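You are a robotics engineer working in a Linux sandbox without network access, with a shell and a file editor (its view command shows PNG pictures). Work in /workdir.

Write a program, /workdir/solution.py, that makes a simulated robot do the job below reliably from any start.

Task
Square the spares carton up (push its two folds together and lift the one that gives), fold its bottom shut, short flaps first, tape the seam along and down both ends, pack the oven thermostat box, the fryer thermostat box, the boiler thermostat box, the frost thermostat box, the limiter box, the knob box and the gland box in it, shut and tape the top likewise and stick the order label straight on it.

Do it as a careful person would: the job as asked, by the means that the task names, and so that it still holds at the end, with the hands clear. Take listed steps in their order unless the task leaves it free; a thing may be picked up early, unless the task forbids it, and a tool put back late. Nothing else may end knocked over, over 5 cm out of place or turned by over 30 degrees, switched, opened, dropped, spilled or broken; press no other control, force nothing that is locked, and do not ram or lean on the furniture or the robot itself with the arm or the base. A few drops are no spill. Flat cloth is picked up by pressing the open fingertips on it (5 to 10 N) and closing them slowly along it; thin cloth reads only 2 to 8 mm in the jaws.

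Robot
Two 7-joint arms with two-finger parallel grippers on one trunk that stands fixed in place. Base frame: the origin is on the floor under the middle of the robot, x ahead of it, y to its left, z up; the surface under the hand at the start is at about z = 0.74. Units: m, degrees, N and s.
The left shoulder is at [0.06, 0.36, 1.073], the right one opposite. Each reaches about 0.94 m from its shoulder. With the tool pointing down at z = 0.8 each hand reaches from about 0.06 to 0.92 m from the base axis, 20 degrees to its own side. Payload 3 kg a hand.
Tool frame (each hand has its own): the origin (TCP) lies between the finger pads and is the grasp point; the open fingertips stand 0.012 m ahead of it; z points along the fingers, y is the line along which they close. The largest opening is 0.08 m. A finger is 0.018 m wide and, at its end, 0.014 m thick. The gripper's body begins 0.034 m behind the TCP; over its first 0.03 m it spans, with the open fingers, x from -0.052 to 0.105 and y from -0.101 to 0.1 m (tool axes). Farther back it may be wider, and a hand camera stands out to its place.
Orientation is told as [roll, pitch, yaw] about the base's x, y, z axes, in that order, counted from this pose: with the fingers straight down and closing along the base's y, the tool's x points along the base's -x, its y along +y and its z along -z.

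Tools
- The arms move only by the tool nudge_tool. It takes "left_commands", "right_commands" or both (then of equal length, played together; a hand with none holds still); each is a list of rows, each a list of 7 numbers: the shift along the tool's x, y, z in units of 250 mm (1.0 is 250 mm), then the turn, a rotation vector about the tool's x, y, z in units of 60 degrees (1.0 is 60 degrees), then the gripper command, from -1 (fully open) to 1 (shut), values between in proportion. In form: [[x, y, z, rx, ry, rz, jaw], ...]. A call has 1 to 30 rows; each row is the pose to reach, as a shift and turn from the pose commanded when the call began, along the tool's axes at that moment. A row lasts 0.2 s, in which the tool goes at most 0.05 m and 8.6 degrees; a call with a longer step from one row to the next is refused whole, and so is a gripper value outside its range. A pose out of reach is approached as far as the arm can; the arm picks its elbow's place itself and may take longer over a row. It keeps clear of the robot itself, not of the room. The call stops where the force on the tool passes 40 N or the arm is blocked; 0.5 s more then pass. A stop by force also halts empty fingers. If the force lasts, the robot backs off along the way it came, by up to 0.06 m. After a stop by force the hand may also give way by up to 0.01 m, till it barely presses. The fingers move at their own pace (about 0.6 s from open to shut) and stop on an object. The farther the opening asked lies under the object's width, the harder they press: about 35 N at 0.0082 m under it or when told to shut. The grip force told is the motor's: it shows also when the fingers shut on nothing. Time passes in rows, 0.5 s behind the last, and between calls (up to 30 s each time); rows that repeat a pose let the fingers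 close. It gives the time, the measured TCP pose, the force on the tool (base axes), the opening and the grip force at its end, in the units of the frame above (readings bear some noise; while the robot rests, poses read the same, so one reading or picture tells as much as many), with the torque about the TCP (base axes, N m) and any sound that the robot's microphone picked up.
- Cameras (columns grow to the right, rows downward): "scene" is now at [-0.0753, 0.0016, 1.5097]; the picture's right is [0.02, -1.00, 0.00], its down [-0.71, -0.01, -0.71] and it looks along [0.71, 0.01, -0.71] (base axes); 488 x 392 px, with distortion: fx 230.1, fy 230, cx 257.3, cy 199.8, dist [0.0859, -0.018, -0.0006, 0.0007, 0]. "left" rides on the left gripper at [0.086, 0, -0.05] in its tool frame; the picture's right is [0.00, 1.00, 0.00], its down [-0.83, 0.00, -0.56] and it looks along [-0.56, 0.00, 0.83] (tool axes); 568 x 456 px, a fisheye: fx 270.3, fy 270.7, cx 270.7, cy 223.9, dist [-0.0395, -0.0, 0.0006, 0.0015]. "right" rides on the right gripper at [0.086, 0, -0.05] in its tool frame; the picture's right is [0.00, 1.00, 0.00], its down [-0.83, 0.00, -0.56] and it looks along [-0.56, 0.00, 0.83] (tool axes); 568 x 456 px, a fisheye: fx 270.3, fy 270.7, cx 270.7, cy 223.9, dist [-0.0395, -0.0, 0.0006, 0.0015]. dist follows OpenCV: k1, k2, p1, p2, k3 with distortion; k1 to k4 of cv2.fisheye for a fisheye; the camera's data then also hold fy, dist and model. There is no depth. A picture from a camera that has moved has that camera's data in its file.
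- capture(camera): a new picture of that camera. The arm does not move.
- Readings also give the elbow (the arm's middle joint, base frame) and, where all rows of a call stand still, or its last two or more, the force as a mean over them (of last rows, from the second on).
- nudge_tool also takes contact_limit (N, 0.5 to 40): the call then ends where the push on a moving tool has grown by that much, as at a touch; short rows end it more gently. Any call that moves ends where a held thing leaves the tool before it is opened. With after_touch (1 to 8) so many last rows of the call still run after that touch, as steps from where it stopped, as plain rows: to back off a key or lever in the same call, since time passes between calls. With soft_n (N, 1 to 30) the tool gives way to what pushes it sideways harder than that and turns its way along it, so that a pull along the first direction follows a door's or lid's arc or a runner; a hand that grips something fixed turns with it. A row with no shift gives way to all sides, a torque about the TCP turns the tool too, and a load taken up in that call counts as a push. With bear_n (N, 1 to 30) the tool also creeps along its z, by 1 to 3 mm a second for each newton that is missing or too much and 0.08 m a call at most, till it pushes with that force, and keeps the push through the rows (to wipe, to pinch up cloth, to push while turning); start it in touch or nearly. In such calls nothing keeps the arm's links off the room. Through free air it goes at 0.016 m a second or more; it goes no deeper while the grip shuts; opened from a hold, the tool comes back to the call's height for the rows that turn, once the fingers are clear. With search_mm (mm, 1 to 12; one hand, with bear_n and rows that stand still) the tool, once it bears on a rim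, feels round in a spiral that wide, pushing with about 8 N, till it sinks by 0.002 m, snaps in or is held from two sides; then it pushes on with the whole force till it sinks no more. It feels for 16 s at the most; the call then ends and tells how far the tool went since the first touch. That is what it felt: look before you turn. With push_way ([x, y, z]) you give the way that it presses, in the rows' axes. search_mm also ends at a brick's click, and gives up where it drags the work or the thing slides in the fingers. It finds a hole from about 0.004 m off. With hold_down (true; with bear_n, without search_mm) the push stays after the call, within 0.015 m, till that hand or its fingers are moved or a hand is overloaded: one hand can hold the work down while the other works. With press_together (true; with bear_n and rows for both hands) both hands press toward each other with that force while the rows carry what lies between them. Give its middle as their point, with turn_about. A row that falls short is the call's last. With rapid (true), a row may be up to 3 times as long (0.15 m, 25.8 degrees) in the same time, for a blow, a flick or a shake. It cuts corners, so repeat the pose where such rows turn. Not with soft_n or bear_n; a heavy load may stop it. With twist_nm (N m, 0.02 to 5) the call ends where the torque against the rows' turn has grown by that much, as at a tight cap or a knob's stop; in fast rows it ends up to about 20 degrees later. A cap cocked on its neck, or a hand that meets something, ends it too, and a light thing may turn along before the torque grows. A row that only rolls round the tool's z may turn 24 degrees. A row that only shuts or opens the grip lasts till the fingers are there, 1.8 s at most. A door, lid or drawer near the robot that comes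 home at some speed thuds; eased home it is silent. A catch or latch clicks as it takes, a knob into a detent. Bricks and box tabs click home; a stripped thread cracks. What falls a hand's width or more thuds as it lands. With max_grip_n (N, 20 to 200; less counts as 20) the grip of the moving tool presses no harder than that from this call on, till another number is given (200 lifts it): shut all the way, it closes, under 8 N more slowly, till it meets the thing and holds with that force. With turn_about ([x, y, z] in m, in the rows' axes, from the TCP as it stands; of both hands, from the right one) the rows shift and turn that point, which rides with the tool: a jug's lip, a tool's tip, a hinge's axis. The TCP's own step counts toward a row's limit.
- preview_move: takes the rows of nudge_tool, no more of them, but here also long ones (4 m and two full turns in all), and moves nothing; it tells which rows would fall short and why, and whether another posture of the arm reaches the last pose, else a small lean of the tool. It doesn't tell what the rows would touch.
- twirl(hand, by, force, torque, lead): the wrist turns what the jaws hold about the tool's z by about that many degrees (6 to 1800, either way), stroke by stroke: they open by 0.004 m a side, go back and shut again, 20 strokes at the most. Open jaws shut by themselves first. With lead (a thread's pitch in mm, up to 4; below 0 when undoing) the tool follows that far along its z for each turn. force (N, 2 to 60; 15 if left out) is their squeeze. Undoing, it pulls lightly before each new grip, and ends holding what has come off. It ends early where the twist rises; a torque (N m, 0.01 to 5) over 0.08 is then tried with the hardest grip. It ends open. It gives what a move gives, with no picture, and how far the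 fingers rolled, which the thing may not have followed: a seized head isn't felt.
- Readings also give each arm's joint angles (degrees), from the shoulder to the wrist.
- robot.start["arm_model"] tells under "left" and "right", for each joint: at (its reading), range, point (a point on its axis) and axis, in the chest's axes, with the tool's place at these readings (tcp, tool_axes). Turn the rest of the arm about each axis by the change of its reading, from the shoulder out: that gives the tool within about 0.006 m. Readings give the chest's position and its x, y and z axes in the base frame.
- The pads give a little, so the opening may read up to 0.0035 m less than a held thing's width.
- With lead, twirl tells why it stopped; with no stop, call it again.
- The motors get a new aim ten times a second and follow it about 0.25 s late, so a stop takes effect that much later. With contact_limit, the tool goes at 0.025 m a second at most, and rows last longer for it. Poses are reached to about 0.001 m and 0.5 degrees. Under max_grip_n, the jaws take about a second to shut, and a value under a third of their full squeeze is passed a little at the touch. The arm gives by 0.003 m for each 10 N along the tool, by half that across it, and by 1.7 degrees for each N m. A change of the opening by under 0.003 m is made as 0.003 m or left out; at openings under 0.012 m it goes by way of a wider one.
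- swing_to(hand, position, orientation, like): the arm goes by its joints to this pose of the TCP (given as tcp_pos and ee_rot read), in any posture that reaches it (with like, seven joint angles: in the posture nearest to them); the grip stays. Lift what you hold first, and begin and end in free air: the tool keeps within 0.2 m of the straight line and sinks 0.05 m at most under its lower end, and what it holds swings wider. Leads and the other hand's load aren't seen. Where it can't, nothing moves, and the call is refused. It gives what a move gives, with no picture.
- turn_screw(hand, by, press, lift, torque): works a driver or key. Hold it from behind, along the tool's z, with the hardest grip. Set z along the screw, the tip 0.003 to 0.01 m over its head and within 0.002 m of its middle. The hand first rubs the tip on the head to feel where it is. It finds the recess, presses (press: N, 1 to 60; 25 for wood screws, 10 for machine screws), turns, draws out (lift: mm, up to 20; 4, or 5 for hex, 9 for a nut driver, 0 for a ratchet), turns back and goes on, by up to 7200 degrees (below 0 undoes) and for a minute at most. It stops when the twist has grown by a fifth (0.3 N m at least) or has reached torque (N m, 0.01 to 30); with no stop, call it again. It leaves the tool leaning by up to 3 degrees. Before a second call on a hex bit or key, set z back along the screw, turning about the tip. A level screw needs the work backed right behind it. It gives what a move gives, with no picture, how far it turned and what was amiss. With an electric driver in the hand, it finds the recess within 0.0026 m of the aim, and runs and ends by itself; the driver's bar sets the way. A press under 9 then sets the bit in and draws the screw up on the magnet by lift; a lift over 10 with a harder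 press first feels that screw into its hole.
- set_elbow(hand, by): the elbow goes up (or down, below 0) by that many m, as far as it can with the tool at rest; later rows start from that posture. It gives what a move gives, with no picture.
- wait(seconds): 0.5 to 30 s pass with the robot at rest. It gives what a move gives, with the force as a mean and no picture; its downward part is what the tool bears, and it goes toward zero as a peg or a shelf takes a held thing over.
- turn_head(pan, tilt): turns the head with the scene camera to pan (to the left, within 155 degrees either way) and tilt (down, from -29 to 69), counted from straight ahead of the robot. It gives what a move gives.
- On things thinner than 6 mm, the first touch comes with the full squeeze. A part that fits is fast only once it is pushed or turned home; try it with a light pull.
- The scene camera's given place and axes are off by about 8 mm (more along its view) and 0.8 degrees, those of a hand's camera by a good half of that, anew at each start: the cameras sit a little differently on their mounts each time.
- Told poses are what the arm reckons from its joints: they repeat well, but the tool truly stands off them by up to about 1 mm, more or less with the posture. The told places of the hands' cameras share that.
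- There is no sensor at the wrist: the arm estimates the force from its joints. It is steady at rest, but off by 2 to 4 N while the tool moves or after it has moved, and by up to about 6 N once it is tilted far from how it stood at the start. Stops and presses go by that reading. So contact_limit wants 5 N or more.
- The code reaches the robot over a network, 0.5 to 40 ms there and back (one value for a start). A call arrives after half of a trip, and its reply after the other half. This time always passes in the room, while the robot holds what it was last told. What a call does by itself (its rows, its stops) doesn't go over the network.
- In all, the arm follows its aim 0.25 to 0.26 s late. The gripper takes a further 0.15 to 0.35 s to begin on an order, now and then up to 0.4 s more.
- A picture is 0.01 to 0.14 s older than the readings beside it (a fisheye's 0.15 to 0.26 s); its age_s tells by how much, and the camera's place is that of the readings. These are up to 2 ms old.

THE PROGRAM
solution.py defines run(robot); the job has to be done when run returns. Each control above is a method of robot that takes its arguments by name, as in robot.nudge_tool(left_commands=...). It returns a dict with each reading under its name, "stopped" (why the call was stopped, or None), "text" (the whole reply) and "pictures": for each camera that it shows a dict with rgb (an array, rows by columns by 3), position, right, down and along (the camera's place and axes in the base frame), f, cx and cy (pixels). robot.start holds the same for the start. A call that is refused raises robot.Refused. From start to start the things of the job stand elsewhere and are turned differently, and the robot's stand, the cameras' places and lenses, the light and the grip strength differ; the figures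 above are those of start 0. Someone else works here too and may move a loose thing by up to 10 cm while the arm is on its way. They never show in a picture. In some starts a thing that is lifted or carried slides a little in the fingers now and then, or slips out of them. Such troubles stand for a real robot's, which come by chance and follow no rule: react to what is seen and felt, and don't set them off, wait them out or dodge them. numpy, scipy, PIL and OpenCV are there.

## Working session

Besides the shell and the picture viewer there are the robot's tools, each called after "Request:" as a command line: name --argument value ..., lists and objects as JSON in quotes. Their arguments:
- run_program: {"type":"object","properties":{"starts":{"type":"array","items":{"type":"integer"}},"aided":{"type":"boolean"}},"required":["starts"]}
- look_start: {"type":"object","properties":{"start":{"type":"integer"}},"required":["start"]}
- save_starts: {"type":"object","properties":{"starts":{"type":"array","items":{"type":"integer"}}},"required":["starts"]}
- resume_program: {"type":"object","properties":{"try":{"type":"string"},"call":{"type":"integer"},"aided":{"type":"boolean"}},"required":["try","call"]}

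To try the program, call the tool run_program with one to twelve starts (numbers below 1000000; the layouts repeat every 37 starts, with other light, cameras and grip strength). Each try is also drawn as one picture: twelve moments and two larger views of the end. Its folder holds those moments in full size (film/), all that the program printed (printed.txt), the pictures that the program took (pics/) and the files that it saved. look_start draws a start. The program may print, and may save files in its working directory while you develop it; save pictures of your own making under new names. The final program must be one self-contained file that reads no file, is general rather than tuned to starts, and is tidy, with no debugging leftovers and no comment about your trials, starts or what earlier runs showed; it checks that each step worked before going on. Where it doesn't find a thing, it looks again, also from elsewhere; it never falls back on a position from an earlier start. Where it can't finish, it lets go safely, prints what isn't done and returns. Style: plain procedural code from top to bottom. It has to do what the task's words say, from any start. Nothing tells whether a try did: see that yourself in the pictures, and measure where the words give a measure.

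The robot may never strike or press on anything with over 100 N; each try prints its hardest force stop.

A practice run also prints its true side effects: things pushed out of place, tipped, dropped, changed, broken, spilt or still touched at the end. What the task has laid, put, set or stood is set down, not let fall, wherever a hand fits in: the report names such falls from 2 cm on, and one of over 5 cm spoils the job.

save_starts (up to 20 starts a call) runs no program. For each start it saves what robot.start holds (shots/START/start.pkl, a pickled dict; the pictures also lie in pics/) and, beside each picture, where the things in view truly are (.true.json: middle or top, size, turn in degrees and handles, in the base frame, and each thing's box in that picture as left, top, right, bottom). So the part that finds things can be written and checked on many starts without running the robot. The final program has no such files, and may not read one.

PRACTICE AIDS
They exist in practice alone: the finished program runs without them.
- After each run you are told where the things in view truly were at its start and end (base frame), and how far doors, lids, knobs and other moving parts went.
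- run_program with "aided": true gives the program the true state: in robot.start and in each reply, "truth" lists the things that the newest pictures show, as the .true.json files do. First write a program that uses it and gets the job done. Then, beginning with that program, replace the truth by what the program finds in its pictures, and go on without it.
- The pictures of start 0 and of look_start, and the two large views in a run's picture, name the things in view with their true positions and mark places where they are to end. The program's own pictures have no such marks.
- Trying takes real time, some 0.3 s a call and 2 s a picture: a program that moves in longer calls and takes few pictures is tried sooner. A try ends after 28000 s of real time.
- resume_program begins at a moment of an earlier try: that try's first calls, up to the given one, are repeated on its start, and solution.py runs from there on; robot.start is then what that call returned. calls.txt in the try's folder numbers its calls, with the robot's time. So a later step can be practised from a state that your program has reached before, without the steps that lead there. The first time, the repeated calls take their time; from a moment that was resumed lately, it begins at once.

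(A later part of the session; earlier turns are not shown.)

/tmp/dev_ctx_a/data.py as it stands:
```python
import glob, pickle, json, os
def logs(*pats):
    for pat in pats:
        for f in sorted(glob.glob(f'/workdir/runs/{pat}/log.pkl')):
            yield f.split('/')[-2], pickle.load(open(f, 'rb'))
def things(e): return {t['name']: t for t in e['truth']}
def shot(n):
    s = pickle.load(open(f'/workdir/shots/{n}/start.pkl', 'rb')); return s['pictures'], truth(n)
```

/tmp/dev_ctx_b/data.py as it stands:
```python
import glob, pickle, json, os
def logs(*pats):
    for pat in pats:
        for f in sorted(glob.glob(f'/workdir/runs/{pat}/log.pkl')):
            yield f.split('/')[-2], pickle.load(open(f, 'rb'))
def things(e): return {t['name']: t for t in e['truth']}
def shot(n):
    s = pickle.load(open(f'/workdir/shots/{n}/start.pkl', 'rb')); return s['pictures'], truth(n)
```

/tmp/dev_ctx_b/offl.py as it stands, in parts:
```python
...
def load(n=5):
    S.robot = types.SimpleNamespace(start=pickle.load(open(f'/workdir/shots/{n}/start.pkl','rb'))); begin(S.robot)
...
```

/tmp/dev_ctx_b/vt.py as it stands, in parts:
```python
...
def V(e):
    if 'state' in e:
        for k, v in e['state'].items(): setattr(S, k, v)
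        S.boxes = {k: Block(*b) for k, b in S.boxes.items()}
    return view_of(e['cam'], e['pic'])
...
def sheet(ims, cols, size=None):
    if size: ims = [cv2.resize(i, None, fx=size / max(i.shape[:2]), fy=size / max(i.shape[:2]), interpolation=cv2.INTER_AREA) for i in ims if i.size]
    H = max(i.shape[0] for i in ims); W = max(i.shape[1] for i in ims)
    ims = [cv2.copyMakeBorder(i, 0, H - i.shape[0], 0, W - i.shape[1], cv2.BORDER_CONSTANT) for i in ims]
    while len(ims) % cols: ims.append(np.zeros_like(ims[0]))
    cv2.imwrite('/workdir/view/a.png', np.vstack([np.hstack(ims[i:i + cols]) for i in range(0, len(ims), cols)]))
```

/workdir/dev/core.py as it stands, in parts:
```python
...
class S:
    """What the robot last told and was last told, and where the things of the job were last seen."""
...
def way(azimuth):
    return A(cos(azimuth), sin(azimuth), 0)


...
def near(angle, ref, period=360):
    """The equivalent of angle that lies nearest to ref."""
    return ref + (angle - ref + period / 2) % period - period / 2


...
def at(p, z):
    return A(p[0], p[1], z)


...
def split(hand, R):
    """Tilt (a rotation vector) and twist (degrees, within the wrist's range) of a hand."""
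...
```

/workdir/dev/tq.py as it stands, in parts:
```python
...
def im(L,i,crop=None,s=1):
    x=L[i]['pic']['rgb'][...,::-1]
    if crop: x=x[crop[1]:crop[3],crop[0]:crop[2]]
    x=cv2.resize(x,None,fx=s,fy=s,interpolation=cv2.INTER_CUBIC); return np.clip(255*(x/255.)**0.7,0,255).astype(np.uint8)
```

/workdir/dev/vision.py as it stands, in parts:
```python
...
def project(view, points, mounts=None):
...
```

```bash
cd /workdir/dev; cat pack.py gun.py
```

```text
# ---------------------------------------------------------------- the boxes

BITE, HOVER = 0.005, 0.09  # depth of a grip; distance of the last look
# Places in the carton: the row, the hand's tilt (to reach toward the left end), and how far along it goes in and sets down.
SLOTS = (1, 30, 0.033, 0.047), (-1, 30, 0.033, 0.047), (1, 0, 0, -0.017), (-1, 0, 0, -0.017)
Grasp = namedtuple('Grasp', 'hand turn lean skew spare offset')


def hand_points(width):
    """Points on the outside of a hand, in its tool frame."""
    fingers = [(x, side * (width / 2 + y), z) for x in (-0.009, 0.009) for side in (-1, 1)
               for y, z in ((0, 0.012), (0.014, 0.012), (0.015, -0.01), (0.022, -0.03))]
    palm = [(side * x, y, z) for side in (-1, 1) for x, z in ((0.022, -0.034), (0.032, -0.1)) for y in np.linspace(-0.1, 0.1, 9)]
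    fittings = [(x, y, z) for x in (-0.052, 0.07, 0.108) for y in (-0.02, 0.02) for z in (-0.046, -0.088)]
    wrist = [(0.055 * cos(a), 0.055 * sin(a), z) for a in range(0, 360, 45) for z in (-0.12, -0.2)]
    return np.array(fingers + palm + fittings + wrist)


def clearance(points, blocks):
    """The least gap between these points and the table or the blocks."""
    gaps = [points[:, 2].min() - TABLE]
    for block in blocks:
        local = np.abs((points - at(block.centre, TABLE)) @ rot(Z, block.yaw))
        gaps.append((local - A(0.5, 0.5, 1) * block.size).max(axis=1).min())
    return min(gaps)


def span(box, grasp):
    """How wide a box is between the jaws."""
    return box.size[0 if grasp.turn % 180 else 1] / cos(grasp.skew) + 0.018 * abs(sin(grasp.skew))


def grasp_pose(box, grasp):
    """The pose and the opening with which the hand comes to a box."""
    yaw = box.yaw + grasp.turn + grasp.skew
    R = rot(way(yaw - 90), grasp.lean) @ upright(yaw)
    depth = 0.01 if grasp.lean else BITE
    return at(box.centre, TABLE + box.size[2] - depth) - grasp.offset * way(yaw), R, min(0.08, span(box, grasp) + grasp.spare)


def can_grasp(box, grasp, blocks):
    p, R, width = grasp_pose(box, grasp)
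    side = SIDE[grasp.hand]
    arm = p - A(0.06, 0.36 * side, 1.073)
    if not -228 < side * split(grasp.hand, R)[1] < 95 or np.linalg.norm(arm - 0.22 * R[:, 2]) > 0.84:
        return False
    points = np.vstack([hand_points(width) - back * Z for back in (0, 0.03, 0.06, HOVER)]) @ R.T + p
    farther = p + 0.005 * unit(at(arm, 0))
    return clearance(points, blocks) > grasp.spare / 5 and all(posture(grasp.hand, farther + up * Z, R) is not None for up in (0, 0.1))


def packing_grasps(box):
    """Upright grasps across the narrow side, off its middle by as much as the hand needs in the carton."""
    turns = sorted((-90, 90), key=lambda turn: abs(near(box.yaw + turn, -60) + 60))
    return [Grasp('left', turn, 0, 0, spare, box.size[1] / 2 - 0.023) for spare in (0.018, 0.01) for turn in turns]


def any_grasps(box):
    """Every way to pick a box up, the surest first."""
    hands = [hand for hand in SIDE if hand == 'left' or (box.centre[1] < 0.1 and S.top is None)]
    grasps = [Grasp(*choice) for choice in product(hands, (-90, 90, 0, 180), (0, 15, -15, 28, -28, 33, -45, 45, -56, 56),
                                                   (0, 12, -12, 24, -24), (0.018, 0.008, 0.004), (0, 0.011, -0.011))]
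    tight = {g: min(g.spare, 0.08 - span(box, g)) for g in grasps}
    return sorted((g for g in grasps if tight[g] > 0.0035 and not (g.skew and g.offset)), key=lambda g: (
        abs(g.lean) + 1.5 * abs(g.skew) + 70 * (g.hand == 'right') + 4000 * (0.018 - tight[g]) + 2000 * abs(g.offset)))


def first_grasp(box, grasps, blocks):
    return next((grasp for grasp in grasps if can_grasp(box, grasp, blocks)), None)


def packing_carton():
    return Block(S.centre if S.top else S.spot, 0, (2 * WIDE + 0.04, 2 * LONG + 0.02, 0.195))


def beside(name):
    return [box for other, box in S.boxes.items() if other != name]


def plan_move(name, obstacles, barred):
    """A grasp and a free place from which the box can be packed, or None. Barred are discs to stay out of."""
    box, others = S.boxes[name], beside(name)
    grid = [A(x, y, 0) for x in np.arange(S.corner[0] + 0.06, 0.82, 0.02) for y in np.arange(S.corner[1] - 0.06, 0.2, -0.02)]

    def room(p):
        return min([0.12] + [np.linalg.norm(p - other.centre) for other in others] + [np.linalg.norm(p - q) - r + 0.12 for q, r in barred])

    places = sorted((p for p in grid if room(p) > 0.09), key=lambda p: 0.01 * np.linalg.norm(p - A(0.62, 0.42, 0)) - room(p))
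    for grasp in islice((g for g in any_grasps(box) if can_grasp(box, g, others + obstacles)), 6):
        for p, facing in product(places, (-90, -60, -30, 0, -120, -150, 180, 30, 60)):
            moved = Block(p, facing - grasp.turn, box.size)
            if can_grasp(moved, grasp._replace(skew=0), others + obstacles) and first_grasp(moved, packing_grasps(moved), others + [packing_carton()]):
                return grasp, moved
    return None


def holds_box(hand):
    return S.jaw[hand] == 0 and opening(hand) > 0.024


def pick(name, grasp):
    """Come up to a box, look once more and take it; False if it lies otherwise than was thought."""
    hand, box = grasp.hand, S.boxes[name]
    p, R, width = grasp_pose(box, grasp)
    over(hand, p - HOVER * R[:, 2], R, width)
    go(**{hand: (p - HOVER * R[:, 2], R)}, step=0.03, hold=1)
    share, seen = box_in(look(hand), name, around(box.centre, 0.13))
    chk_box(name, share, seen, 0.002)  #DEV
    need(share > 0.5, f'the {name} box is not where it was')
    seen = S.boxes[name] = seen._replace(yaw=near(seen.yaw, box.yaw, 90 if seen.size[1] - seen.size[0] < 0.003 else 180))
    if np.linalg.norm(seen.centre - box.centre) > 0.01 or abs(seen.yaw - box.yaw) > 10 or not np.allclose(seen.size, box.size, atol=0.003):
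        return False
    p, R, width = grasp_pose(seen, grasp)
    go(**{hand: (p - 0.03 * R[:, 2], R)}, step=0.015)
    go(**{hand: (p, R)}, step=0.006, hold=1, options={'contact_limit': 10})
    grip(hand, 0, 2, max_grip_n=20)
    print('   gripped', name, opening(hand), S.reply['clock'])  #DEV
    need(-0.009 < opening(hand) - box.size[0 if grasp.turn % 180 else 1] < 0.016, f'the {name} box is not in the jaws')
    shift(hand, 0.06 * Z, step=0.015)
    return True


def lower(hand, most):
    """Go down until what is held touches."""
    with suppress(Trouble):
        shift(hand, -most * Z, step=0.002, options={'contact_limit': 8})


def set_down(name, grasp, place):
    """Put the held box on the table."""
    hand, (p, R, width) = grasp.hand, grasp_pose(place, grasp._replace(skew=0))
    over(hand, p, R)
    go(**{hand: (p + 0.016 * Z, R)}, step=0.02)
    lower(hand, 0.018)
    st('placed')  #DEV
    grip(hand, width, max_grip_n=200)
    shift(hand, 0.06 * Z, step=0.015)
    S.boxes[name] = place


def stow(name, grasp):
    """Set the held box down on a free place in the carton, else on a pile that leaves it room under the flaps."""
    need(see_carton(look('right', 'scene')) is not None, 'the carton is not where it was')
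    width, _, height = S.boxes[name].size
    slot = S.piles.index(0) if 0 in S.piles else min((0, 3, 2, 1), key=lambda slot: max(0.09, S.piles[slot] + height))
    hand, along, (row, tilt, middle, end) = grasp.hand, way(near(S.yaw, 90, 180)), SLOTS[slot]
    across = row * np.cross(along, Z)
    R = rot(np.cross(along, Z), tilt) @ upright(azimuth(across))

    def inside(s, z):
        return at(S.centre + 0.028 * across + s * along, z), R

    low = TABLE + 2 * CARD + S.piles[slot] + width / 2 * sin(tilt) + (height - BITE) * cos(tilt)
    over(hand, *inside(middle, ABOVE), swivel=40)
    try:
        go(**{hand: [inside(middle, ABOVE), inside(middle, low + 0.06), inside(end, low + 0.014)]}, step=0.02)
    except Trouble:
        if pose(hand)[0][2] > low + 0.03:
            S.piles[slot] += 0.04 * (holds_box(hand) and pose(hand)[0][2] < low + 0.07)  # something lies there already
            raise
    lower(hand, S.aim[hand][0][2] - low + 0.003)
    st('set'); print('   set', opening(hand), round(pose(hand)[0][2] - low, 4), bool(S.reply['stopped']))  #DEV
    grip(hand, width + 0.01, max_grip_n=200)
    del S.boxes[name]
    S.piles[slot] += height
    shift(hand, -0.012 * R[:, 2], step=0.004, jaws={hand: width + (0.024 if tilt else 0.01)})
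    shift(hand, -0.018 * R[:, 2], step=0.006)
    go(**{hand: [inside(middle, low + 0.06), inside(middle, ABOVE)]}, step=0.03)
    show_boxes()  #DEV


def transfer(name, grasp, put, *where):
    """Pick a box up and put it somewhere. After a mishap it is put back if it is still held, and else looked for."""
    hand = grasp.hand
    if hand == 'right':
        park()
    try:
        if pick(name, grasp):
            put(name, grasp, *where)
    except Trouble as trouble:
        print(f'The {name} box: {trouble}')
        if holds_box(hand):
            go(**{hand: (at(S.aim[hand][0], ABOVE), S.aim[hand][1])}, step=0.02)
            set_down(name, grasp, S.boxes[name])
        elif S.top and clearance(at(pose(hand)[0], 0.85)[None], [packing_carton()]) < 0:
            S.boxes.pop(name, None)
            with suppress(Trouble):  # unless it is seen on the table, it lies in the carton
                find_boxes([name], 0.8)
        else:
            grip(hand, 0.08 if S.jaw[hand] == 0 else S.jaw[hand], max_grip_n=200)
            if hand == 'right':
                park()
            find_boxes([name])
    if hand == 'right':
        park()


def clear_away():
    """Move the boxes that are in the way of the carton or out of an upright hand's reach."""
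    middle, yaw = at(S.flat, 0), S.flat[2]
    obstacles, barred = [Block(middle, yaw, (0.41, 0.275, 0.016))], [(S.spot, 0.265), (middle - 0.205 * way(yaw), 0.09)]

    def in_the_way(box):
        return any(np.linalg.norm(box.centre - q) < r - 0.02 for q, r in barred)

    for _ in range(5):
        for name in sorted(S.boxes, key=lambda name: np.linalg.norm(S.boxes[name].centre - S.spot)):
            box = S.boxes[name]
            if in_the_way(box) or not first_grasp(box, packing_grasps(box), [packing_carton()]):
                plan = plan_move(name, obstacles, barred)
                print('   move', name, plan and (tuple(plan[0]), mm(plan[1].centre), plan[1].yaw))  #DEV
                if plan:
                    transfer(name, plan[0], set_down, plan[1])


def pack(name):
    """Put one box into the carton, if need be by way of another place."""
    for _ in range(8):
        box = S.boxes[name]
        grasp = first_grasp(box, packing_grasps(box), beside(name) + [packing_carton()])
        if grasp:
            transfer(name, grasp, stow)
        else:
            plan = plan_move(name, [packing_carton()], [(S.centre, 0.265)])
            need(plan, f'the {name} box cannot be reached')
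            print('   move', name, tuple(plan[0]))  #DEV
            transfer(name, plan[0], set_down, plan[1])
        if name not in S.boxes:
            return
    raise Trouble(f'the {name} box could not be picked up')


# ---------------------------------------------------------------- the tape gun

ROLLER, ROLLER_R = A(-0.182, -0.035, 0), 0.0125  # the roller's middle, from the grip, and its radius
BRACE = rot(Y, -19)  # with the hand tilted so, the handle's tail rests under the wrist and the gun cannot tip
TAIL = 0.052  # how far the roller goes down each end of the carton


def pried():
    """By how many degrees the gun's handle has levered the jaws apart."""
    return max(0, (opening('right') - 0.022) / 0.00033)


def holds_gun():
    return S.armed and 0.017 < opening('right') < 0.034


def gun_grip(z):
    return at(S.gun[0], z), upright(S.gun[1]) @ BRACE


def feeder():
    """The label feeder, and the label that stands out from it."""
    middle, heading = S.label
    return [Block(middle + 0.026 * way(heading), heading, (0.118, 0.12, 0.076)), Block(middle, heading, (0.114, 0.076, 0.076))]


def find_gun():
    place, yaw = S.gun
    views = look_down('right', place + 0.04 * way(yaw), yaw, 0.97)
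    S.gun, S.label = find_on_right('tape gun', gun_in, views), label_in(views) or S.label
    return S.gun


def slide_gun(to, heading):
    """Shift the gun along the table by the top of its handle."""
    place, yaw = S.gun
    over('right', place, upright(yaw), 0.05, height=0.95)
    go(right=(at(place, 0.82), upright(yaw)), step=0.03)
    go(right=(at(place, 0.787), upright(yaw)), step=0.01, hold=1, options={'contact_limit': 12})
    grip('right', 0, max_grip_n=200)
    need(0.015 < opening('right') < 0.026, 'the tape gun was not in the jaws')
    go(right=(at(to, 0.787), upright(heading)), step=0.006, turn=3, hold=1)
    grip('right', 0.06)
    shift('right', 0.04 * Z)
    S.gun = to, heading


def shove_gun_off():
    """Push the gun away by its roll if that lies where the right hand comes down on the flat carton's fold."""
    (place, yaw), u = S.gun, way(S.flat[2])
    hub = place + rot(Z, yaw) @ HUB
    gap, aside, _ = (hub - at(S.flat, 0)) @ rot(Z, S.flat[2]) - A(LONG + WIDE, -0.018, 0)
    if gap < 0.09 and abs(aside) < 0.09:
        p, R = at(hub - 0.072 * u, 0.782), upright(S.flat[2])
        over('right', p, R, 0.03)
        go(right=[(at(p, 0.84), R), (p, R)], step=0.02)
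        shift('right', (0.112 - gap) * u, step=0.004, hold=1)
        shift('right', 0.06 * Z - 0.01 * u, step=0.015)
        S.home, S.gun = S.home or S.gun, (place + (0.1 - gap) * u, yaw)


def take_gun():
    """Pick the gun up, after sliding it aside if the palm would meet the label feeder."""
    place, yaw = find_gun()
    S.home = S.home or S.gun
    (p, R), leftward = gun_grip(0.769), way(yaw + 90)
    aside = next((d for d in np.arange(0, 0.06, 0.01) if clearance(hand_points(0.06) @ R.T + p + d * leftward, feeder()) > 0.006), 0.06)
    print('   aside', aside)  #DEV
    if aside:
        slide_gun(place + aside * leftward, yaw)
    else:
        over('right', place, upright(yaw), 0.06, height=0.95)
    go(right=gun_grip(0.815))
    go(right=gun_grip(0.769), step=0.012, hold=1, options={'contact_limit': 12})
    grip('right', 0, 4, max_grip_n=200)
    S.armed = 0.017 < opening('right') < 0.026
    need(S.armed, 'the tape gun was not in the jaws')
    snap('gun gripped', 'scene'); print('   force', S.reply['right_finger_force'])  #DEV
    go(right=gun_grip(0.95), step=0.02)
    need(holds_gun(), 'the tape gun slipped out')


def lay_gun_down():
    p, R = S.aim['right']
    high = max(p[2], S.top + 0.25)
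    go(right=[(at(p, high), R), (A(np.clip(p[0], 0.52, 0.7), min(p[1], S.centre[1] - 0.2), high), R)])
    settle('right')
    go(right=[gun_grip(1.02), gun_grip(0.85)])
    go(right=gun_grip(0.79), step=0.012)
    snap('gun back', 'scene')  #DEV
    p, R = gun_grip(0.7695)
    with suppress(Trouble):
        go(right=(p - 0.002 * way(S.gun[1]), R), step=0.005, hold=1)
    grip('right', 0.06)
    S.armed = False
    shift('right', 0.06 * Z)


def put_gun_back():
    """Lay the gun down where it was picked up, and slide it to where it belongs."""
    if holds_gun():
        lay_gun_down()
    place, yaw = find_gun()
    if np.linalg.norm(place - S.home[0]) > 0.015 or abs(yaw - S.home[1]) > 10:
        slide_gun(*S.home)
    S.home = None


def tape():
    """Run the gun up the far end, along the seam and down the near end, and cut the tape there. Tells if the strip stayed whole."""
    centre, top, along = S.centre, S.top, way(near(S.yaw, 0, 180))
    end, leftward, roller = LONG + CARD, np.cross(Z, along), ROLLER.copy()
    wall, now = end + ROLLER_R, A(end + 0.03, 0.03, 3, 0)

    def gun(x, z, slope, sag):
        R = rot(leftward, -slope) @ np.column_stack([Z, along, leftward])
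        return at(centre + x * along, top + z) - R @ roller, R @ BRACE @ rot(Z, -sag)

    def roll(*keys, step=0.005, sag=0.0):
        rows, S.heard = [], ''
        for key in np.column_stack([keys, np.full(len(keys), sag)]):
            count = max(np.linalg.norm(key[:2] - now[:2]) / step, abs(key[2:] - now[2:]).sum() / 5, 1)
            rows.extend(np.linspace(now, key, int(np.ceil(count)) + 1)[1:])
            now[:] = key
        play({'right': [gun(*row) for row in rows + rows[-1:]]})
        print('  ', np.round(now[:2] * 1000), np.round(now[2:]), opening('right'), np.round(1000 * lag('right'), 1), S.heard[7:], '|', *np.round(S.reply['right_joint angles']).astype(int))  #DEV
        return S.heard

    p, R = gun(*now)
    go(right=[(at(S.aim['right'][0], 1.12), S.aim['right'][1]), (p - 0.16 * leftward + 0.03 * Z, R), (p, R)])
    settle('right', -4)
    roll((end + 0.03, -TAIL, 3), step=0.02)
    go(left=(at(centre + 0.08 * along + 0.3 * leftward, top + 0.13), leaning(-leftward, 88)), hold=1)
    slide = slide_in_jaws(look('left'))
    need(abs(slide) < 0.012, 'the tape gun has slid in the jaws')
    roller[0] += slide * (abs(slide) > 0.003)
    hold_shut()
    creep = np.interp(S.reply['right_finger_force'], (20, 38), (0.012, 0.002))  # a weak grip yields and has to be followed up
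    for press in (0.018, 0.024, 0.03):
        roll((end + 0.03, now[1], 3), (end + 0.03, -TAIL, 3), step=0.02)
        roll((wall - press, -TAIL, 3), step=0.003)
        if 'rip' in roll((wall - press - creep, -0.008, 3)):
            break
    else:
        raise Trouble('the tape did not stick')
    sounds = roll((wall - 0.02, 0.0145, 3), (end - 0.012, 0.007, 10))
    for _ in range(3):
        slack = 0.005 + lag('right')[2]
        if abs(slack) > 0.0015:
            roller[0] += slack
            sounds += roll((now[0] - 0.002, 0.007, 10))
    sounds += roll((end - 0.07, 0.007, 10))

    R = leaning(-leftward, 58)
    stand = touching(at(centre - 0.035 * along + 0.056 * leftward, top), R, -0.009)[0]
    shift('left', 0.04 * Z, step=0.01)
    go(left=[(at(centre - 0.115 * along + 0.17 * leftward, top + 0.1), S.aim['left'][1]), (stand + 0.05 * Z, R)], jaws={'left': 0.08})
    go(left=(stand - 0.013 * Z, R), step=0.008, hold=1)
    sounds += roll((0.008 - end, 0.007, 10), step=0.012)
    whole = 'rip' in S.heard

    sounds += roll((-end - 0.005, 0.0155, 10), (-end - 0.018, 0.0135, 10), (-end - 0.018, 0.0095, 50), (-end - 0.018, 0.001, 96), step=0.01)
    sag = pried()
    roll((-end - 0.018, -0.0065, 96), step=0.004, sag=sag)
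    free = lag('right')
    for touch in np.arange(-0.001, 0.02, 0.0015) - wall:
        sounds += roll((touch, -0.0065, 96), step=0.004, sag=sag)
        if 'rip' in S.heard or (lag('right') - free) @ along > 0.002:
            break
    sounds += roll((touch, -0.035, 96), sag=sag)
    whole &= 'rip' in S.heard and 'snap' not in sounds
    sounds = roll((touch, 0.003 - TAIL, 96), sag=sag)
    sag = pried()
    sounds += roll((touch - 0.001, 0.001 - TAIL, 62), sag=sag)
    for slope, deeper in ((48, 0), (44, 0), (40, 0), (37, 0), (35, 0.002), (33, 0.005), (33, 0.009)):
        sounds += roll((touch - 0.001 + deeper, now[1] - 0.0006, slope), sag=sag)
        if slope <= 40 and sounds.rfind('snap') > sounds.rfind('rip'):
            break
    need('snap' in sounds or not whole, 'the tape was not cut')
    roll((-end - 0.06, now[1], slope), step=0.008, sag=sag)
    roll((-end - 0.045, 0.03, 8), step=0.02)
    shift('left', 0.05 * Z, step=0.01)
    st('taped', 'bt'[S.top < 0.9]); print('   whole', whole)  #DEV
    return whole
```

```bash
cd /workdir/dev; cat lg.sh sm.sh lv.py tq.py tf.py x.py; ./sm.sh 109; ./lg.sh 109_start47 | tail -12
```

```text
#!/bin/bash
d=$(ls -d /workdir/runs/*/ | sort | tail -1); [ -n "$1" ] && d=$(ls -d /workdir/runs/$1*/ | head -1)
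sed 's/ tilt 90//; s/; the commanded pose is now the measured one//; s/ (the readings are from after the stop)//' $d/log.txt | cut -c1-170
#!/bin/bash
# sm.sh RUN : compact summary of all starts of a run
for d in $(ls -d /workdir/runs/$1_start*/ | sort -V); do echo -n "$(basename $d): "
awk '/^   touch/{printf "t%.1f ",$2*1000} /^   strain/{printf "s%.0f ",$2*1000} /^   folds/{printf "f%s ",$2} /^   force/{printf "F%.0f ",$2} /^   slide/{gsub(/[\[\]]/,""); printf "sl%s/%s ",$2,$4} /^   laid/{gsub(/[\[\]]/,""); printf "laid%s,%s,%s ",$2,$3,$5} /^   aside/{if($2>0)printf "aside%s ",$2} /^   cameras/{printf "c%s ",$2} /FINAL/{sub(/.*FINAL label/,""); printf "%s",$0} END{print ""}' $d/log.txt
grep -E "TROUBLE|BOX.*(none|True)" $d/log.txt | sed 's/ qL.*//' | cut -c1-150 | head -${2:-4}; done
import sys, glob, pickle, cv2, numpy as np
# lv.py RUN scale cols tagfilter(comma; prefix cam/) [crop x0,y0,x1,y1] : montage from log.pkl
run = sorted(glob.glob('/workdir/runs/' + sys.argv[1] + '*/'), key=len)[0]
L = pickle.load(open(run + 'log.pkl', 'rb')); sc, cols = float(sys.argv[2]), int(sys.argv[3])
if sys.argv[4] == 'list':
    print(' '.join(f"{i}:{e['cam'][0]}/{e['tag']}" for i, e in enumerate(L))); sys.exit()
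sel = []
for w in sys.argv[4].split(','):
    if w.lstrip('-').isdigit(): sel.append(int(w) % len(L))
    else:
        c, t = w.split('/') if '/' in w else ('', w)
        sel += [i for i, e in enumerate(L) if e['tag'].startswith(t) and e['cam'].startswith(c)]
crop = list(map(int, sys.argv[5].split(','))) if len(sys.argv) > 5 else None
ims = []
for i in sel:
    im = L[i]['pic']['rgb'][..., ::-1].copy()
    if L[i]['cam'] != 'scene': im = im[::-1, ::-1].copy() if len(sys.argv) > 6 else im
    if crop: im = im[crop[1]:crop[3], crop[0]:crop[2]]
    im = cv2.resize(im, None, fx=sc, fy=sc, interpolation=cv2.INTER_CUBIC if sc > 1 else cv2.INTER_AREA)
    cv2.putText(im, f"{i} {L[i]['cam'][0]} {L[i]['tag']}", (3, 12), 0, 0.4, (0, 255, 255), 1); ims.append(im)
H = max(i.shape[0] for i in ims); W = max(i.shape[1] for i in ims)
ims = [cv2.copyMakeBorder(i, 0, H - i.shape[0], 0, W - i.shape[1], cv2.BORDER_CONSTANT) for i in ims]
while len(ims) % cols: ims.append(np.zeros_like(ims[0]))
im = np.vstack([np.hstack(ims[i:i + cols]) for i in range(0, len(ims), cols)]); cv2.imwrite('/workdir/view/a.png', im); print(run, im.shape)
exec(open('/workdir/dev/vt.py').read())
def im(L,i,crop=None,s=1):
    x=L[i]['pic']['rgb'][...,::-1]
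    if crop: x=x[crop[1]:crop[3],crop[0]:crop[2]]
    x=cv2.resize(x,None,fx=s,fy=s,interpolation=cv2.INTER_CUBIC); return np.clip(255*(x/255.)**0.7,0,255).astype(np.uint8)
import sys
exec(open('/workdir/dev/vt.py').read())
ims=[]
for run in sys.argv[1:]:
  for d in sorted(glob.glob(f'/workdir/runs/{run}*/log.pkl')):
    L=pickle.load(open(d,'rb'))
    es=[e for e in L if e['tag']=='final' and e['cam']=='left']
    if not es: continue
    e=es[-1]; v=V(e)
    uv=project(v, block(S.centre, S.yaw, A(0.25,0.18,0.105)))
    a=np.maximum(uv.min(0)-10,0).astype(int); b=(uv.max(0)+10).astype(int)
    im=e['pic']['rgb'][a[1]:b[1],a[0]:b[0],::-1].copy()
    im=cv2.resize(im,None,fx=2,fy=2,interpolation=cv2.INTER_CUBIC); im=np.clip(255*(im/255.)**0.7,0,255).astype(np.uint8)
    cv2.putText(im,d.split('/')[-2],(3,14),0,0.5,(0,255,255),1); ims.append(im)
sheet(ims,4,330)
#!/usr/bin/env python3
# x.py RUN LOGINDEX|stage:N CALL testfile : dev build that runs test() from a call, with the state of a log entry
import sys, pickle, glob
run, idx, call, tf = sys.argv[1:5]; d = sorted(glob.glob(f'/workdir/runs/{run}*/'), key=len)[0]
st = pickle.load(open(d + 'stages.pkl', 'rb'))[int(idx[6:])][1] if idx.startswith('stage') else pickle.dumps(pickle.load(open(d + 'log.pkl', 'rb'))[int(idx)]['state'])
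src = ''.join(open('/workdir/dev/' + f + '.py').read() for f in 'core aid vision see job pack gun label steps'.split()) + open(tf).read()
src += f'''
FROM, UNTIL, PATIENCE = 0, 9, 4
def run(robot):
    begin(Count(robot, {call}))
    for k, v in pickle.loads({st!r}).items(): setattr(S, k, v)
    S.boxes = {{k: Block(*b) for k, b in S.boxes.items()}}
    try: test()
    except SystemExit: pass
    except Trouble as e: print('TROUBLE', e, [f'{{f.name}}:{{f.lineno}}' for f in traceback.extract_tb(e.__traceback__)][1:]); picture('scene', 'trouble')
    finally: dump()
'''
open('/workdir/solution.py', 'w').write(src); compile(src, 'solution', 'exec')
109_start37: c0.99 f0.67 t7.2 s8 F35 sl4/0.77 F34 sl1/0.73 laid1,1,-0.4  [1 -42 845] 0.0 0 troubles 0 t 942 calls 481
109_start40: c0.95 f0.64 t6.3 s7 F25 sl1/0.8 F25 sl1/0.72 F25 sl-2/0.7 laid3,1,-1.1  [3 -41 845] -2.0 0 troubles 0 t 1103 calls 566
109_start45: c0.97 f0.54 t6.9 s8 F39 aside0.04 F39 sl2/0.78 F39 sl0/0.82 F38 sl0/0.82 laid-1,-0,-0.4  [1 -44 845] 1.0 0 troubles 1 t 1104 calls 575
   TROUBLE call 129 t 242 ['take_gun:1294', 'go:162']
109_start47: c0.93 f0.54 t7.2 s8 F44 sl3/0.77 F44 sl2/0.78 laid2,4,-0.2  [-0 -37 845] -4.0 0 troubles 0 t 966 calls 505
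109_start54: c0.97 f0.41 t7.5 s8 aside0.01 F31 sl1/0.81 
   BOX limiter none
   TROUBLE call 363 t 727 ['pack_boxes:1584']
   BOX limiter none
   BOX limiter 0.53 [636 155] err [14 -198] -31 True 0 89
109_start55: c0.92 f0.64 t7.2 s8 F38 sl3/0.69 F39 sl1/0.71 laid-0,1,-0.8  [-1 -40 845] -1.0 0 troubles 0 t 929 calls 485
109_start56: c0.98 f0.62 f0.63 f0.63 
   TROUBLE call 58 t 104 ['square_carton:1531', 'square_up:807', 'both:167', 'go:162']
   TROUBLE call 79 t 136 ['square_carton:1531', 'square_up:807', 'both:167', 'go:162']
   TROUBLE call 97 t 163 ['square_carton:1531', 'square_up:807', 'both:167', 'go:162']
109_start57: c0.99 f0.64 t7.4 s8 aside0.01 F43 sl2/0.75 F43 sl2/0.71 laid-2,2,0.3  [-3 -39 845] -1.0 0 troubles 1 t 1033 calls 536
   TROUBLE call 267 t 516 ['pack_boxes:1584', 'pack:1219', 'transfer:1181', 'set_down:1130', 'go:162']
109_start58: c0.99 f0.58 f0.66 t7.4 s8 aside0.02 F34 sl4/0.77 aside0.02 F34 sl3/0.77 laid-1,2,0.0  [-0 -40 845] 0.0 0 troubles 1 t 1007 calls 531
   TROUBLE call 58 t 102 ['square_carton:1531', 'square_up:807', 'both:167', 'go:162']
109_start59: c1.0 f0.57 t6.6 s0 f0.53 t6.9 s7 F30 sl4/0.75 F30 sl2/0.75 F30 sl3/0.75 laid1,-1,-0.1  [2 -44 845] 0.0 0 troubles 1 t 1133 calls 593
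   TROUBLE call 60 t 103 ['square_carton:1531']
   carton [0 1] -0.3 sk0 1.00 err [-0 1] -0.3
   label [554 -538] 32.6 0.98 err [1 -2] -0.4
   label [640 -43] -2.8 0.84 err [2 -0] -1.8
   laid [2 4 -845] -0.2
   carton [1 1] -0.3 sk-0 1.00 err [1 -0] -0.3
   label [637 -46] -4.3 1.00 err [2 0] -0.3
   settle left (array([-47.,  30.,  35., 111.,  59.,  81.,  47.]), array([-16.,  25.,   0., 110.,  70.,  92.,  42.])) [-0 -1 -0]
   carton [1 0] -0.3 sk0 1.00 err [-0 -1] -0.3
   label [638 -46] -4.3 1.00 err [2 0] -0.3
The label lies 4.0 degrees off the seam.
   FINAL label [-0 -37 845] -4.0 0 troubles 0 t 966 calls 505
The carton is packed, taped and labelled.
```

```bash
cd /workdir/dev; for s in 40 45 59; do echo "--- $s"; ./lg.sh 109_start$s | grep -B26 "whole False" | cut -c1-110; done
```

```text
--- 40
   label [701 -526] -3.5 1.00 err [-2 2] -0.5
   aside 0.0
   gun gripped [-41 18 0] 5.0 0 0.022
   force 24.9
   settle right (array([ 5., 49., 16., 55., 62., 68., 81.]), array([16., 48., -4., 54., 77., 74., 79.])) [0 1 
   [154. -52.] [3. 0.] 0.022 [0.2 0.7 0.3]  | 14 51 0 59 76 70 71
   slide [1 2] 0.8
   gun start [-41 18 0] -10.0 89 0.022
   [154. -52.] [3. 0.] 0.022 [ 0.4 -0.7  0.5]  | 14 52 0 59 76 70 72
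   [119. -52.] [3. 0.] 0.0227 [-1.1  0.3 -0.7]  | 14 42 2 74 78 67 64
   [109.  -8.] [3. 0.] 0.0234 [-1.7  1.2 -0.3] rip, rip | 14 38 2 75 77 68 68
   [112.   7.] [10.  0.] 0.022 [-0.6  0.4 -6.5] rip | 14 32 3 83 79 64 60
   [54.  7.] [10.  0.] 0.022 [ 0.4 -0.3 -6.6] rip | 16 21 1 98 82 63 55
   [-116.    7.] [10.  0.] 0.022 [-0.1  1.  -6.4] rip, rip, rip | 19 -5 5 131 91 57 47
   [-142.    1.] [96.  0.] 0.022 [-0.2  0.4 -0.1]  | 18 0 23 170 150 83 -90
   [-142.   -6.] [96.  0.] 0.022 [0.3 0.3 0.1]  | 18 2 23 169 149 84 -92
   [-138.   -6.] [96.  0.] 0.022 [0.7 0.2 0.2] rip | 18 2 22 169 148 84 -91
   [-138.  -35.] [96.  0.] 0.022 [ 0.8  0.8 -0.1]  | 17 11 21 167 146 87 -97
   [-138.  -49.] [96.  0.] 0.022 [ 0.9  0.4 -0.4]  | 17 15 20 165 144 89 -99
   [-138.  -51.] [62.  0.] 0.022 [ 0.8  0.4 -0.3] rip | 19 -14 22 164 141 60 -41
   [-138.  -52.] [48.  0.] 0.022 [ 0.1  0.2 -0.6]  | 18 -16 19 158 129 54 -17
   [-138.  -52.] [44.  0.] 0.022 [ 0.4  0.5 -0.5]  | 18 -15 18 156 125 53 -11
   [-138.  -53.] [40.  0.] 0.022 [0.6 0.4 0. ] snap | 18 -14 17 154 121 53 -4
   [-184.  -53.] [40.  0.] 0.022 [ 0.2  0.2 -0.8]  | 21 -22 19 160 126 51 -4
   [-169.   30.] [8. 0.] 0.022 [-0.   0.5 -0.6]  | 17 -13 10 137 91 57 52
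   taped F [-2 2 1] [-1 -3 -6] lag [-0 0 -1] [-0 0 0] th=90 lbf=90 rbf=90 fbf=90 bbf=90 [635 -98 876] 0.0
   whole False
--- 45
   label [691 -455] -15.7 1.00 err [-2 2] -0.7
   aside 0.04
   gun gripped [-42 17 -0] 2.0 0 0.022
   force 39.0
   [154. -52.] [3. 0.] 0.022 [ 0.  -0.3 -0.4]  | 22 55 -8 54 83 69 74
   slide [2 -0] 0.78
   gun start [-41 18 -0] -10.0 89 0.022
   [154. -52.] [3. 0.] 0.022 [ 0.3 -0.2 -0.6]  | 22 55 -8 54 83 69 74
   [119. -52.] [3. 0.] 0.0223 [-1.8  0.6 -1.3] rip | 23 45 -6 70 84 66 65
   [116.  -8.] [3. 0.] 0.0226 [-1.5  1.1 -1. ] rip | 23 42 -7 69 82 67 69
   [112.   7.] [10.  0.] 0.022 [ 1.6 -0.6 -5.2] rip | 24 34 -6 79 84 64 62
   [54.  7.] [10.  0.] 0.022 [ 0.5  0.5 -5.2] rip, rip | 28 24 -7 94 87 61 56
   [-116.    7.] [10.  0.] 0.022 [ 1.4  0.7 -5.2] rip, rip, rip | 32 -2 -2 127 94 52 47
   [-142.    1.] [96.  0.] 0.022 [ 0.9 -0.4 -0.1]  | 32 4 18 164 159 79 -92
   [-142.   -6.] [96.  0.] 0.022 [ 0.9 -0.2 -0.3]  | 32 6 17 163 158 80 -93
   [-138.   -6.] [96.  0.] 0.022 [ 0.  -0.1 -0.2]  | 32 6 17 163 158 80 -93
   [-136.   -6.] [96.  0.] 0.022 [0.8 0.2 0.5] rip | 32 6 17 163 157 81 -93
   [-136.  -35.] [96.  0.] 0.022 [ 0.9 -0.2  0.1]  | 31 13 16 161 156 85 -96
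   [-136.  -49.] [96.  0.] 0.022 [0.8 0.3 0.1]  | 34 16 13 160 155 87 -97
   [-137.  -51.] [62.  0.] 0.022 [ 0.9 -0.  -0.4] rip | 32 -8 14 157 148 56 -46
   [-137.  -52.] [48.  0.] 0.022 [ 1.3 -0.1 -0. ]  | 32 -9 12 151 136 48 -22
   [-137.  -52.] [44.  0.] 0.022 [ 1.4  0.5 -0.2]  | 32 -9 11 150 132 47 -16
   [-137.  -53.] [40.  0.] 0.022 [ 1.4 -0.1 -0.1] snap | 31 -9 10 148 128 46 -8
   [-184.  -53.] [40.  0.] 0.022 [ 0.3 -0.1 -0.2]  | 34 -14 13 153 133 45 -10
   [-169.   30.] [8. 0.] 0.022 [0.4 0.5 0.1]  | 30 -9 4 133 94 50 52
   taped F [3 -1 -2] [-3 -4 -4] lag [1 0 -0] [0 0 0] th=90 lbf=90 fbf=90 bbf=90 [634 -48 876] 0.0
   whole False
--- 59
   aside 0.0
   gun gripped [-42 18 1] 22.0 0 0.0221
   force 30.0
   settle right (array([10., 50., 14., 53., 63., 65., 82.]), array([18., 50., -4., 52., 77., 71., 81.])) [1 -0
   [154. -52.] [3. 0.] 0.0221 [-0.1 -0.2  0.1]  | 16 52 1 57 76 67 73
   slide [4 1] 0.75
   gun start [-40 18 2] -5.0 90 0.0221
   [154. -52.] [3. 0.] 0.0221 [-0.2  0.3 -0.1]  | 16 53 1 57 76 67 73
   [119. -52.] [3. 0.] 0.0224 [-1.5  0.8 -1.4]  | 16 44 2 72 79 63 65
   [112.  -8.] [3. 0.] 0.0231 [-1.5  1.1 -0.2] rip, rip | 17 40 2 73 78 64 68
   [112.   7.] [10.  0.] 0.0224 [-1.5  1.4 -2.9] rip | 19 33 0 81 81 61 60
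   [110.   7.] [10.  0.] 0.0224 [-1.5  1.2 -5.2]  | 19 32 0 82 81 61 60
   [54.  7.] [10.  0.] 0.0269 [-0.1  0.3 -7.2]  | 19 23 2 96 84 59 55
   [-116.    7.] [10.  0.] 0.0265 [-0.1  0.4 -7.8] rip, rip, rip | 22 -2 7 128 95 52 46
   [-142.    1.] [96.  0.] 0.0221 [0.8 0.3 0.1] rip | 22 3 26 165 157 80 -92
   [-142.   -6.] [96.  0.] 0.0221 [ 2.   0.1 -0.1]  | 22 5 25 164 156 81 -94
   [-138.   -6.] [96.  0.] 0.0221 [ 2.1 -0.6 -1.5] rip | 22 6 25 164 155 82 -95
   [-138.  -35.] [96.  0.] 0.0241 [ 2.2 -1.  -2.2]  | 21 14 23 162 152 86 -100
   [-138.  -49.] [96.  0.] 0.0228 [2.4 0.6 0.9] rip | 21 17 22 161 152 86 -100
   [-138.  -51.] [62.  2.] 0.0224 [1.4 0.2 0.5]  | 21 -9 25 158 146 56 -45
   [-138.  -52.] [48.  2.] 0.0224 [1.6 0.5 0.6]  | 21 -11 22 153 135 50 -22
   [-138.  -52.] [44.  2.] 0.0224 [1.4 0.1 0.3]  | 20 -10 21 151 131 49 -15
   [-138.  -53.] [40.  2.] 0.0224 [ 1.3 -0.3  0.3] snap | 20 -10 20 149 127 49 -8
   [-184.  -53.] [40.  2.] 0.0224 [ 0.2 -0.5 -0.3]  | 23 -16 22 155 133 48 -10
   [-169.   30.] [8. 0.] 0.0221 [ 0.5  0.1 -0.1]  | 19 -10 13 135 95 52 51
   taped F [-0 -0 -3] [-3 -2 -5] lag [-0 0 -0] [0 0 -0] th=90 lbf=90 rbf=90 fbf=90 bbf=90 [632 -59 876] 0.0
   whole False
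```

```bash
cd /workdir/dev; cat vt.py; cat > t_tail.py <<'E'
import sys
exec(open('/workdir/dev/tq.py').read())
ims=[]
for run in sys.argv[2:]:
  for d in sorted(glob.glob(f'/workdir/runs/{run}*/log.pkl')):
    L=pickle.load(open(d,'rb'))
    for i,e in enumerate(L):
        if e['tag'] not in sys.argv[1].split(','): continue
        v=V(e); s=1 if e['tag']=='far' else -1
        al=way(near(S.yaw,0,180)); P=np.array([at(S.centre,S.top+z)+s*0.124*al+y*np.cross(Z,al) for z in (0.01,-0.1) for y in (-0.09,0.09)])
        uv=project(v,P); a=np.maximum(uv.min(0)-10,0).astype(int); b=(uv.max(0)+10).astype(int)
        x=im(L,i,(a[0],a[1],b[0],b[1]),2.5); cv2.putText(x,d.split('/')[-2][9:]+' '+e['tag']+str(i),(3,14),0,0.5,(0,255,255),1); ims.append(x)
sheet(ims,6,230)
E
python3 t_tail.py near 109
```

```text
import time, traceback
exec(open('/workdir/dev/offl.py').read()); exec(open('/workdir/dev/data.py').read())
for _f in 'vision see job pack gun label'.split(): exec(''.join(l for l in open(f'/workdir/dev/{_f}.py') if '#DEV' not in l))
def V(e):
    if 'state' in e:
        for k, v in e['state'].items(): setattr(S, k, v)
        S.boxes = {k: Block(*b) for k, b in S.boxes.items()}
    return view_of(e['cam'], e['pic'])
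def mm(v): return '[' + ' '.join(f'{1000 * x:.1f}' for x in v) + ']'
def LL(run): return pickle.load(open(sorted(glob.glob(f'/workdir/runs/{run}*/log.pkl'), key=len)[0], 'rb'))
def draw(view, prisms, scale=2, crop=True, radius=3):
    im = cv2.resize(view.lens['rgb'][..., ::-1], None, fx=scale, fy=scale, interpolation=cv2.INTER_CUBIC); im = np.clip(255 * (im / 255.0) ** 0.7, 0, 255).astype(np.uint8); U = []
    for p in prisms:
        for i, j in outline(view, p.corners):
            if p.edges is None or (i, j) in p.edges:
                uv = project(view, np.linspace(p.corners[i], p.corners[j], 14)); U.append(uv)
                for u in uv: cv2.circle(im, tuple(((u + 0.5) * scale - 0.5).round().astype(int)), 1, (255, 255, 0), -1)
    if crop and U:
        U = np.vstack(U); a = np.maximum((U.min(0) - 15) * scale, 0).astype(int); b = np.maximum((U.max(0) + 15) * scale, 30).astype(int); im = im[a[1]:b[1], a[0]:b[0]]
    return im
def sheet(ims, cols, size=None):
    if size: ims = [cv2.resize(i, None, fx=size / max(i.shape[:2]), fy=size / max(i.shape[:2]), interpolation=cv2.INTER_AREA) for i in ims if i.size]
    H = max(i.shape[0] for i in ims); W = max(i.shape[1] for i in ims)
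    ims = [cv2.copyMakeBorder(i, 0, H - i.shape[0], 0, W - i.shape[1], cv2.BORDER_CONSTANT) for i in ims]
    while len(ims) % cols: ims.append(np.zeros_like(ims[0]))
    cv2.imwrite('/workdir/view/a.png', np.vstack([np.hstack(ims[i:i + cols]) for i in range(0, len(ims), cols)]))
```

View /workdir/view/a.png

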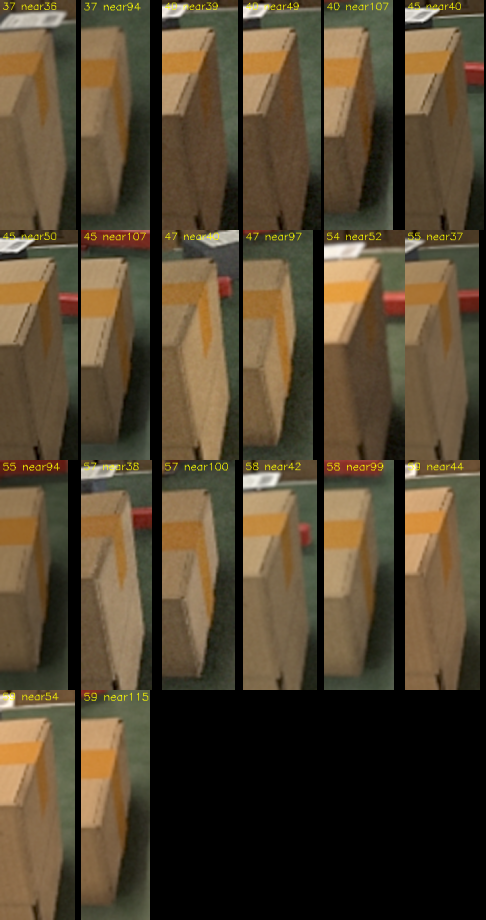

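```bash
cd /workdir/dev; python3 t_tail.py far 109; ./lg.sh 109_start57 | grep -B12 -A12 TROUBLE | cut -c1-200; ./lg.sh 109_start45 | grep -B8 -A8 TROUBLE | cut -c1-200
```

```text
   turned F [-0 3 2] [4 -0 1] lag [1 -0 0] [0 -0 1] th=90 ltf=0 rtf=-0 ftf=-8 btf=-9 [720 -8 792] -89.0
   settle left (array([-49.,  30.,  37., 112.,  58.,  80.,  47.]), array([-16.,  25.,   0., 110.,  70.,  92.,  42.])) [0 0 0]
   carton [-2 1] 91.1 sk-0 0.81 err [-0 0] 0.1
   splayed [-8, -8]
== 5 pack the boxes call 235 t 463
   carton [-2 1] 91.1 sk-0 0.81 err [-0 0] 0.1
   gripped oven thermostat 0.0507 481.5
   carton [-3 -1] 91.0 sk-1 0.85 err [-1 -1] -0.0
   set 0.0507 -0.0007 False
   gripped fryer thermostat 0.0507 508.5
The fryer thermostat box: stopped in row 4 (left hand): the held thing left the tool
pack_boxes: stopped in row 11 (left hand): the force on the tool passed its limit at 40 N
   TROUBLE call 267 t 516 ['pack_boxes:1584', 'pack:1219', 'transfer:1181', 'set_down:1130', 'go:162'] qL[-26 30 11 125 -12 26 -96] qR[-27 26 10 109 66 91 43]
   carton [-2 -0] 90.8 sk-1 0.80 err [-0 0] -0.2
   gripped fryer thermostat 0.0507 549.3
   carton [-3 -2] 90.8 sk-1 0.88 err [-1 -1] -0.2
   settle left (array([  12.,   38.,   38.,   81.,  -41.,   94., -125.]), array([  24.,   33.,   19.,   82.,  -32.,   89., -129.])) [0 -0 0]
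   set 0.0507 0.0023 True
   settle left False [1 -1 -1]
   gripped boiler thermostat 0.0507 580.3
   carton [-3 -2] 90.8 sk-1 0.88 err [-1 -1] -0.2
   settle left (array([28., 32.,  4., 84., -3., 64., 34.]), array([  9.,  35.,  30.,  84., -18.,  66.,  43.])) [-0 -0 0]
   set 0.0507 -0.0012 False
   gripped frost thermostat 0.0507 610.3
   carton [-3 -3] 90.7 sk-1 0.88 err [-1 -0] -0.3
   turned F [4 1 -2] [-1 -1 1] lag [0 1 -0] [0 1 -0] th=90 lbf=86 rbf=86 fbf=41 bbf=41 [634 39 921] 0.0
   carton [-1 -0] -0.2 sk0 0.98 err [-0 1] -0.2
   gun [611 -270] -11.3 1.00 err [1 -0] 0.7
   label [691 -455] -15.6 1.00 err [-2 2] -0.6
   aside 0.0
   gun gripped [-43 17 -0] -12.0 0 0.022
   force 38.9
take_gun: stopped in row 8 (right hand): the held thing left the tool
   TROUBLE call 129 t 242 ['take_gun:1294', 'go:162'] qL[-19 28 -2 107 67 97 42] qR[ 25 13 -16 137 -14 13 34]
   gun [637 -331] 2.0 0.97 err [1 2] 0.0
   label [691 -455] -15.7 1.00 err [-2 2] -0.7
   aside 0.04
   gun gripped [-42 17 -0] 2.0 0 0.022
   force 39.0
   [154. -52.] [3. 0.] 0.022 [ 0.  -0.3 -0.4]  | 22 55 -8 54 83 69 74
   slide [2 -0] 0.78
   gun start [-41 18 -0] -10.0 89 0.022
```

View /workdir/view/a.png

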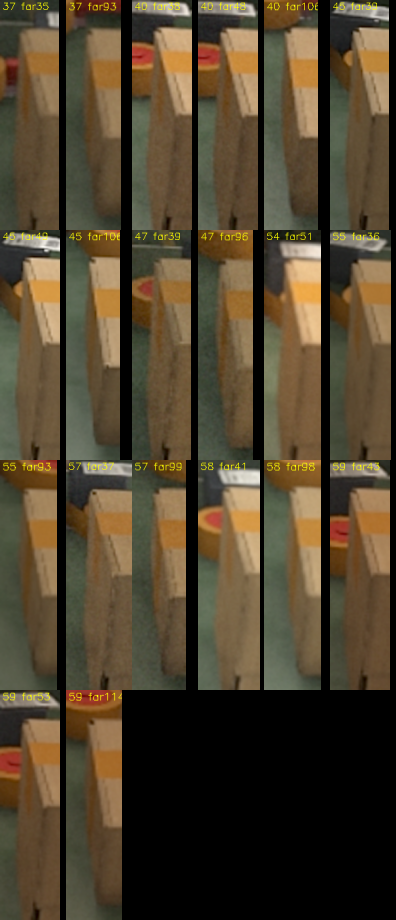

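```bash
cd /workdir/runs/109_start57; ls; sed -n 258,272p calls.txt | cut -c1-300; cd /workdir/dev; python3 lv.py 109_start57 1 3 list | tr ' ' '\n' | sed -n 52,68p | tr '\n' ' '
```

```text
calls.txt
film
film.png
log.pkl
log.txt
pics
printed.txt
solution.py
stages.pkl
258 501.2 s nudge_tool
259 502.9 s nudge_tool
260 502.9 s capture
261 504.5 s nudge_tool
262 506.4 s nudge_tool
263 508.5 s nudge_tool
264 510.0 s nudge_tool
265 512.3 s nudge_tool
266 513.4 s nudge_tool
267 516.4 s nudge_tool
268 516.4 s capture
269 517.6 s nudge_tool
270 519.9 s nudge_tool
271 521.0 s nudge_tool
272 521.8 s nudge_tool
49:l/find_carton 50:r/find_carton 51:l/find_carton 52:r/find_carton 53:l/find_boxes 54:l/pick 55:r/stow 56:s/stow 57:l/pick 58:s/trouble 59:l/find_carton 60:r/find_carton 61:l/find_boxes 62:l/pick 63:r/stow 64:s/stow 65:l/pick 
```

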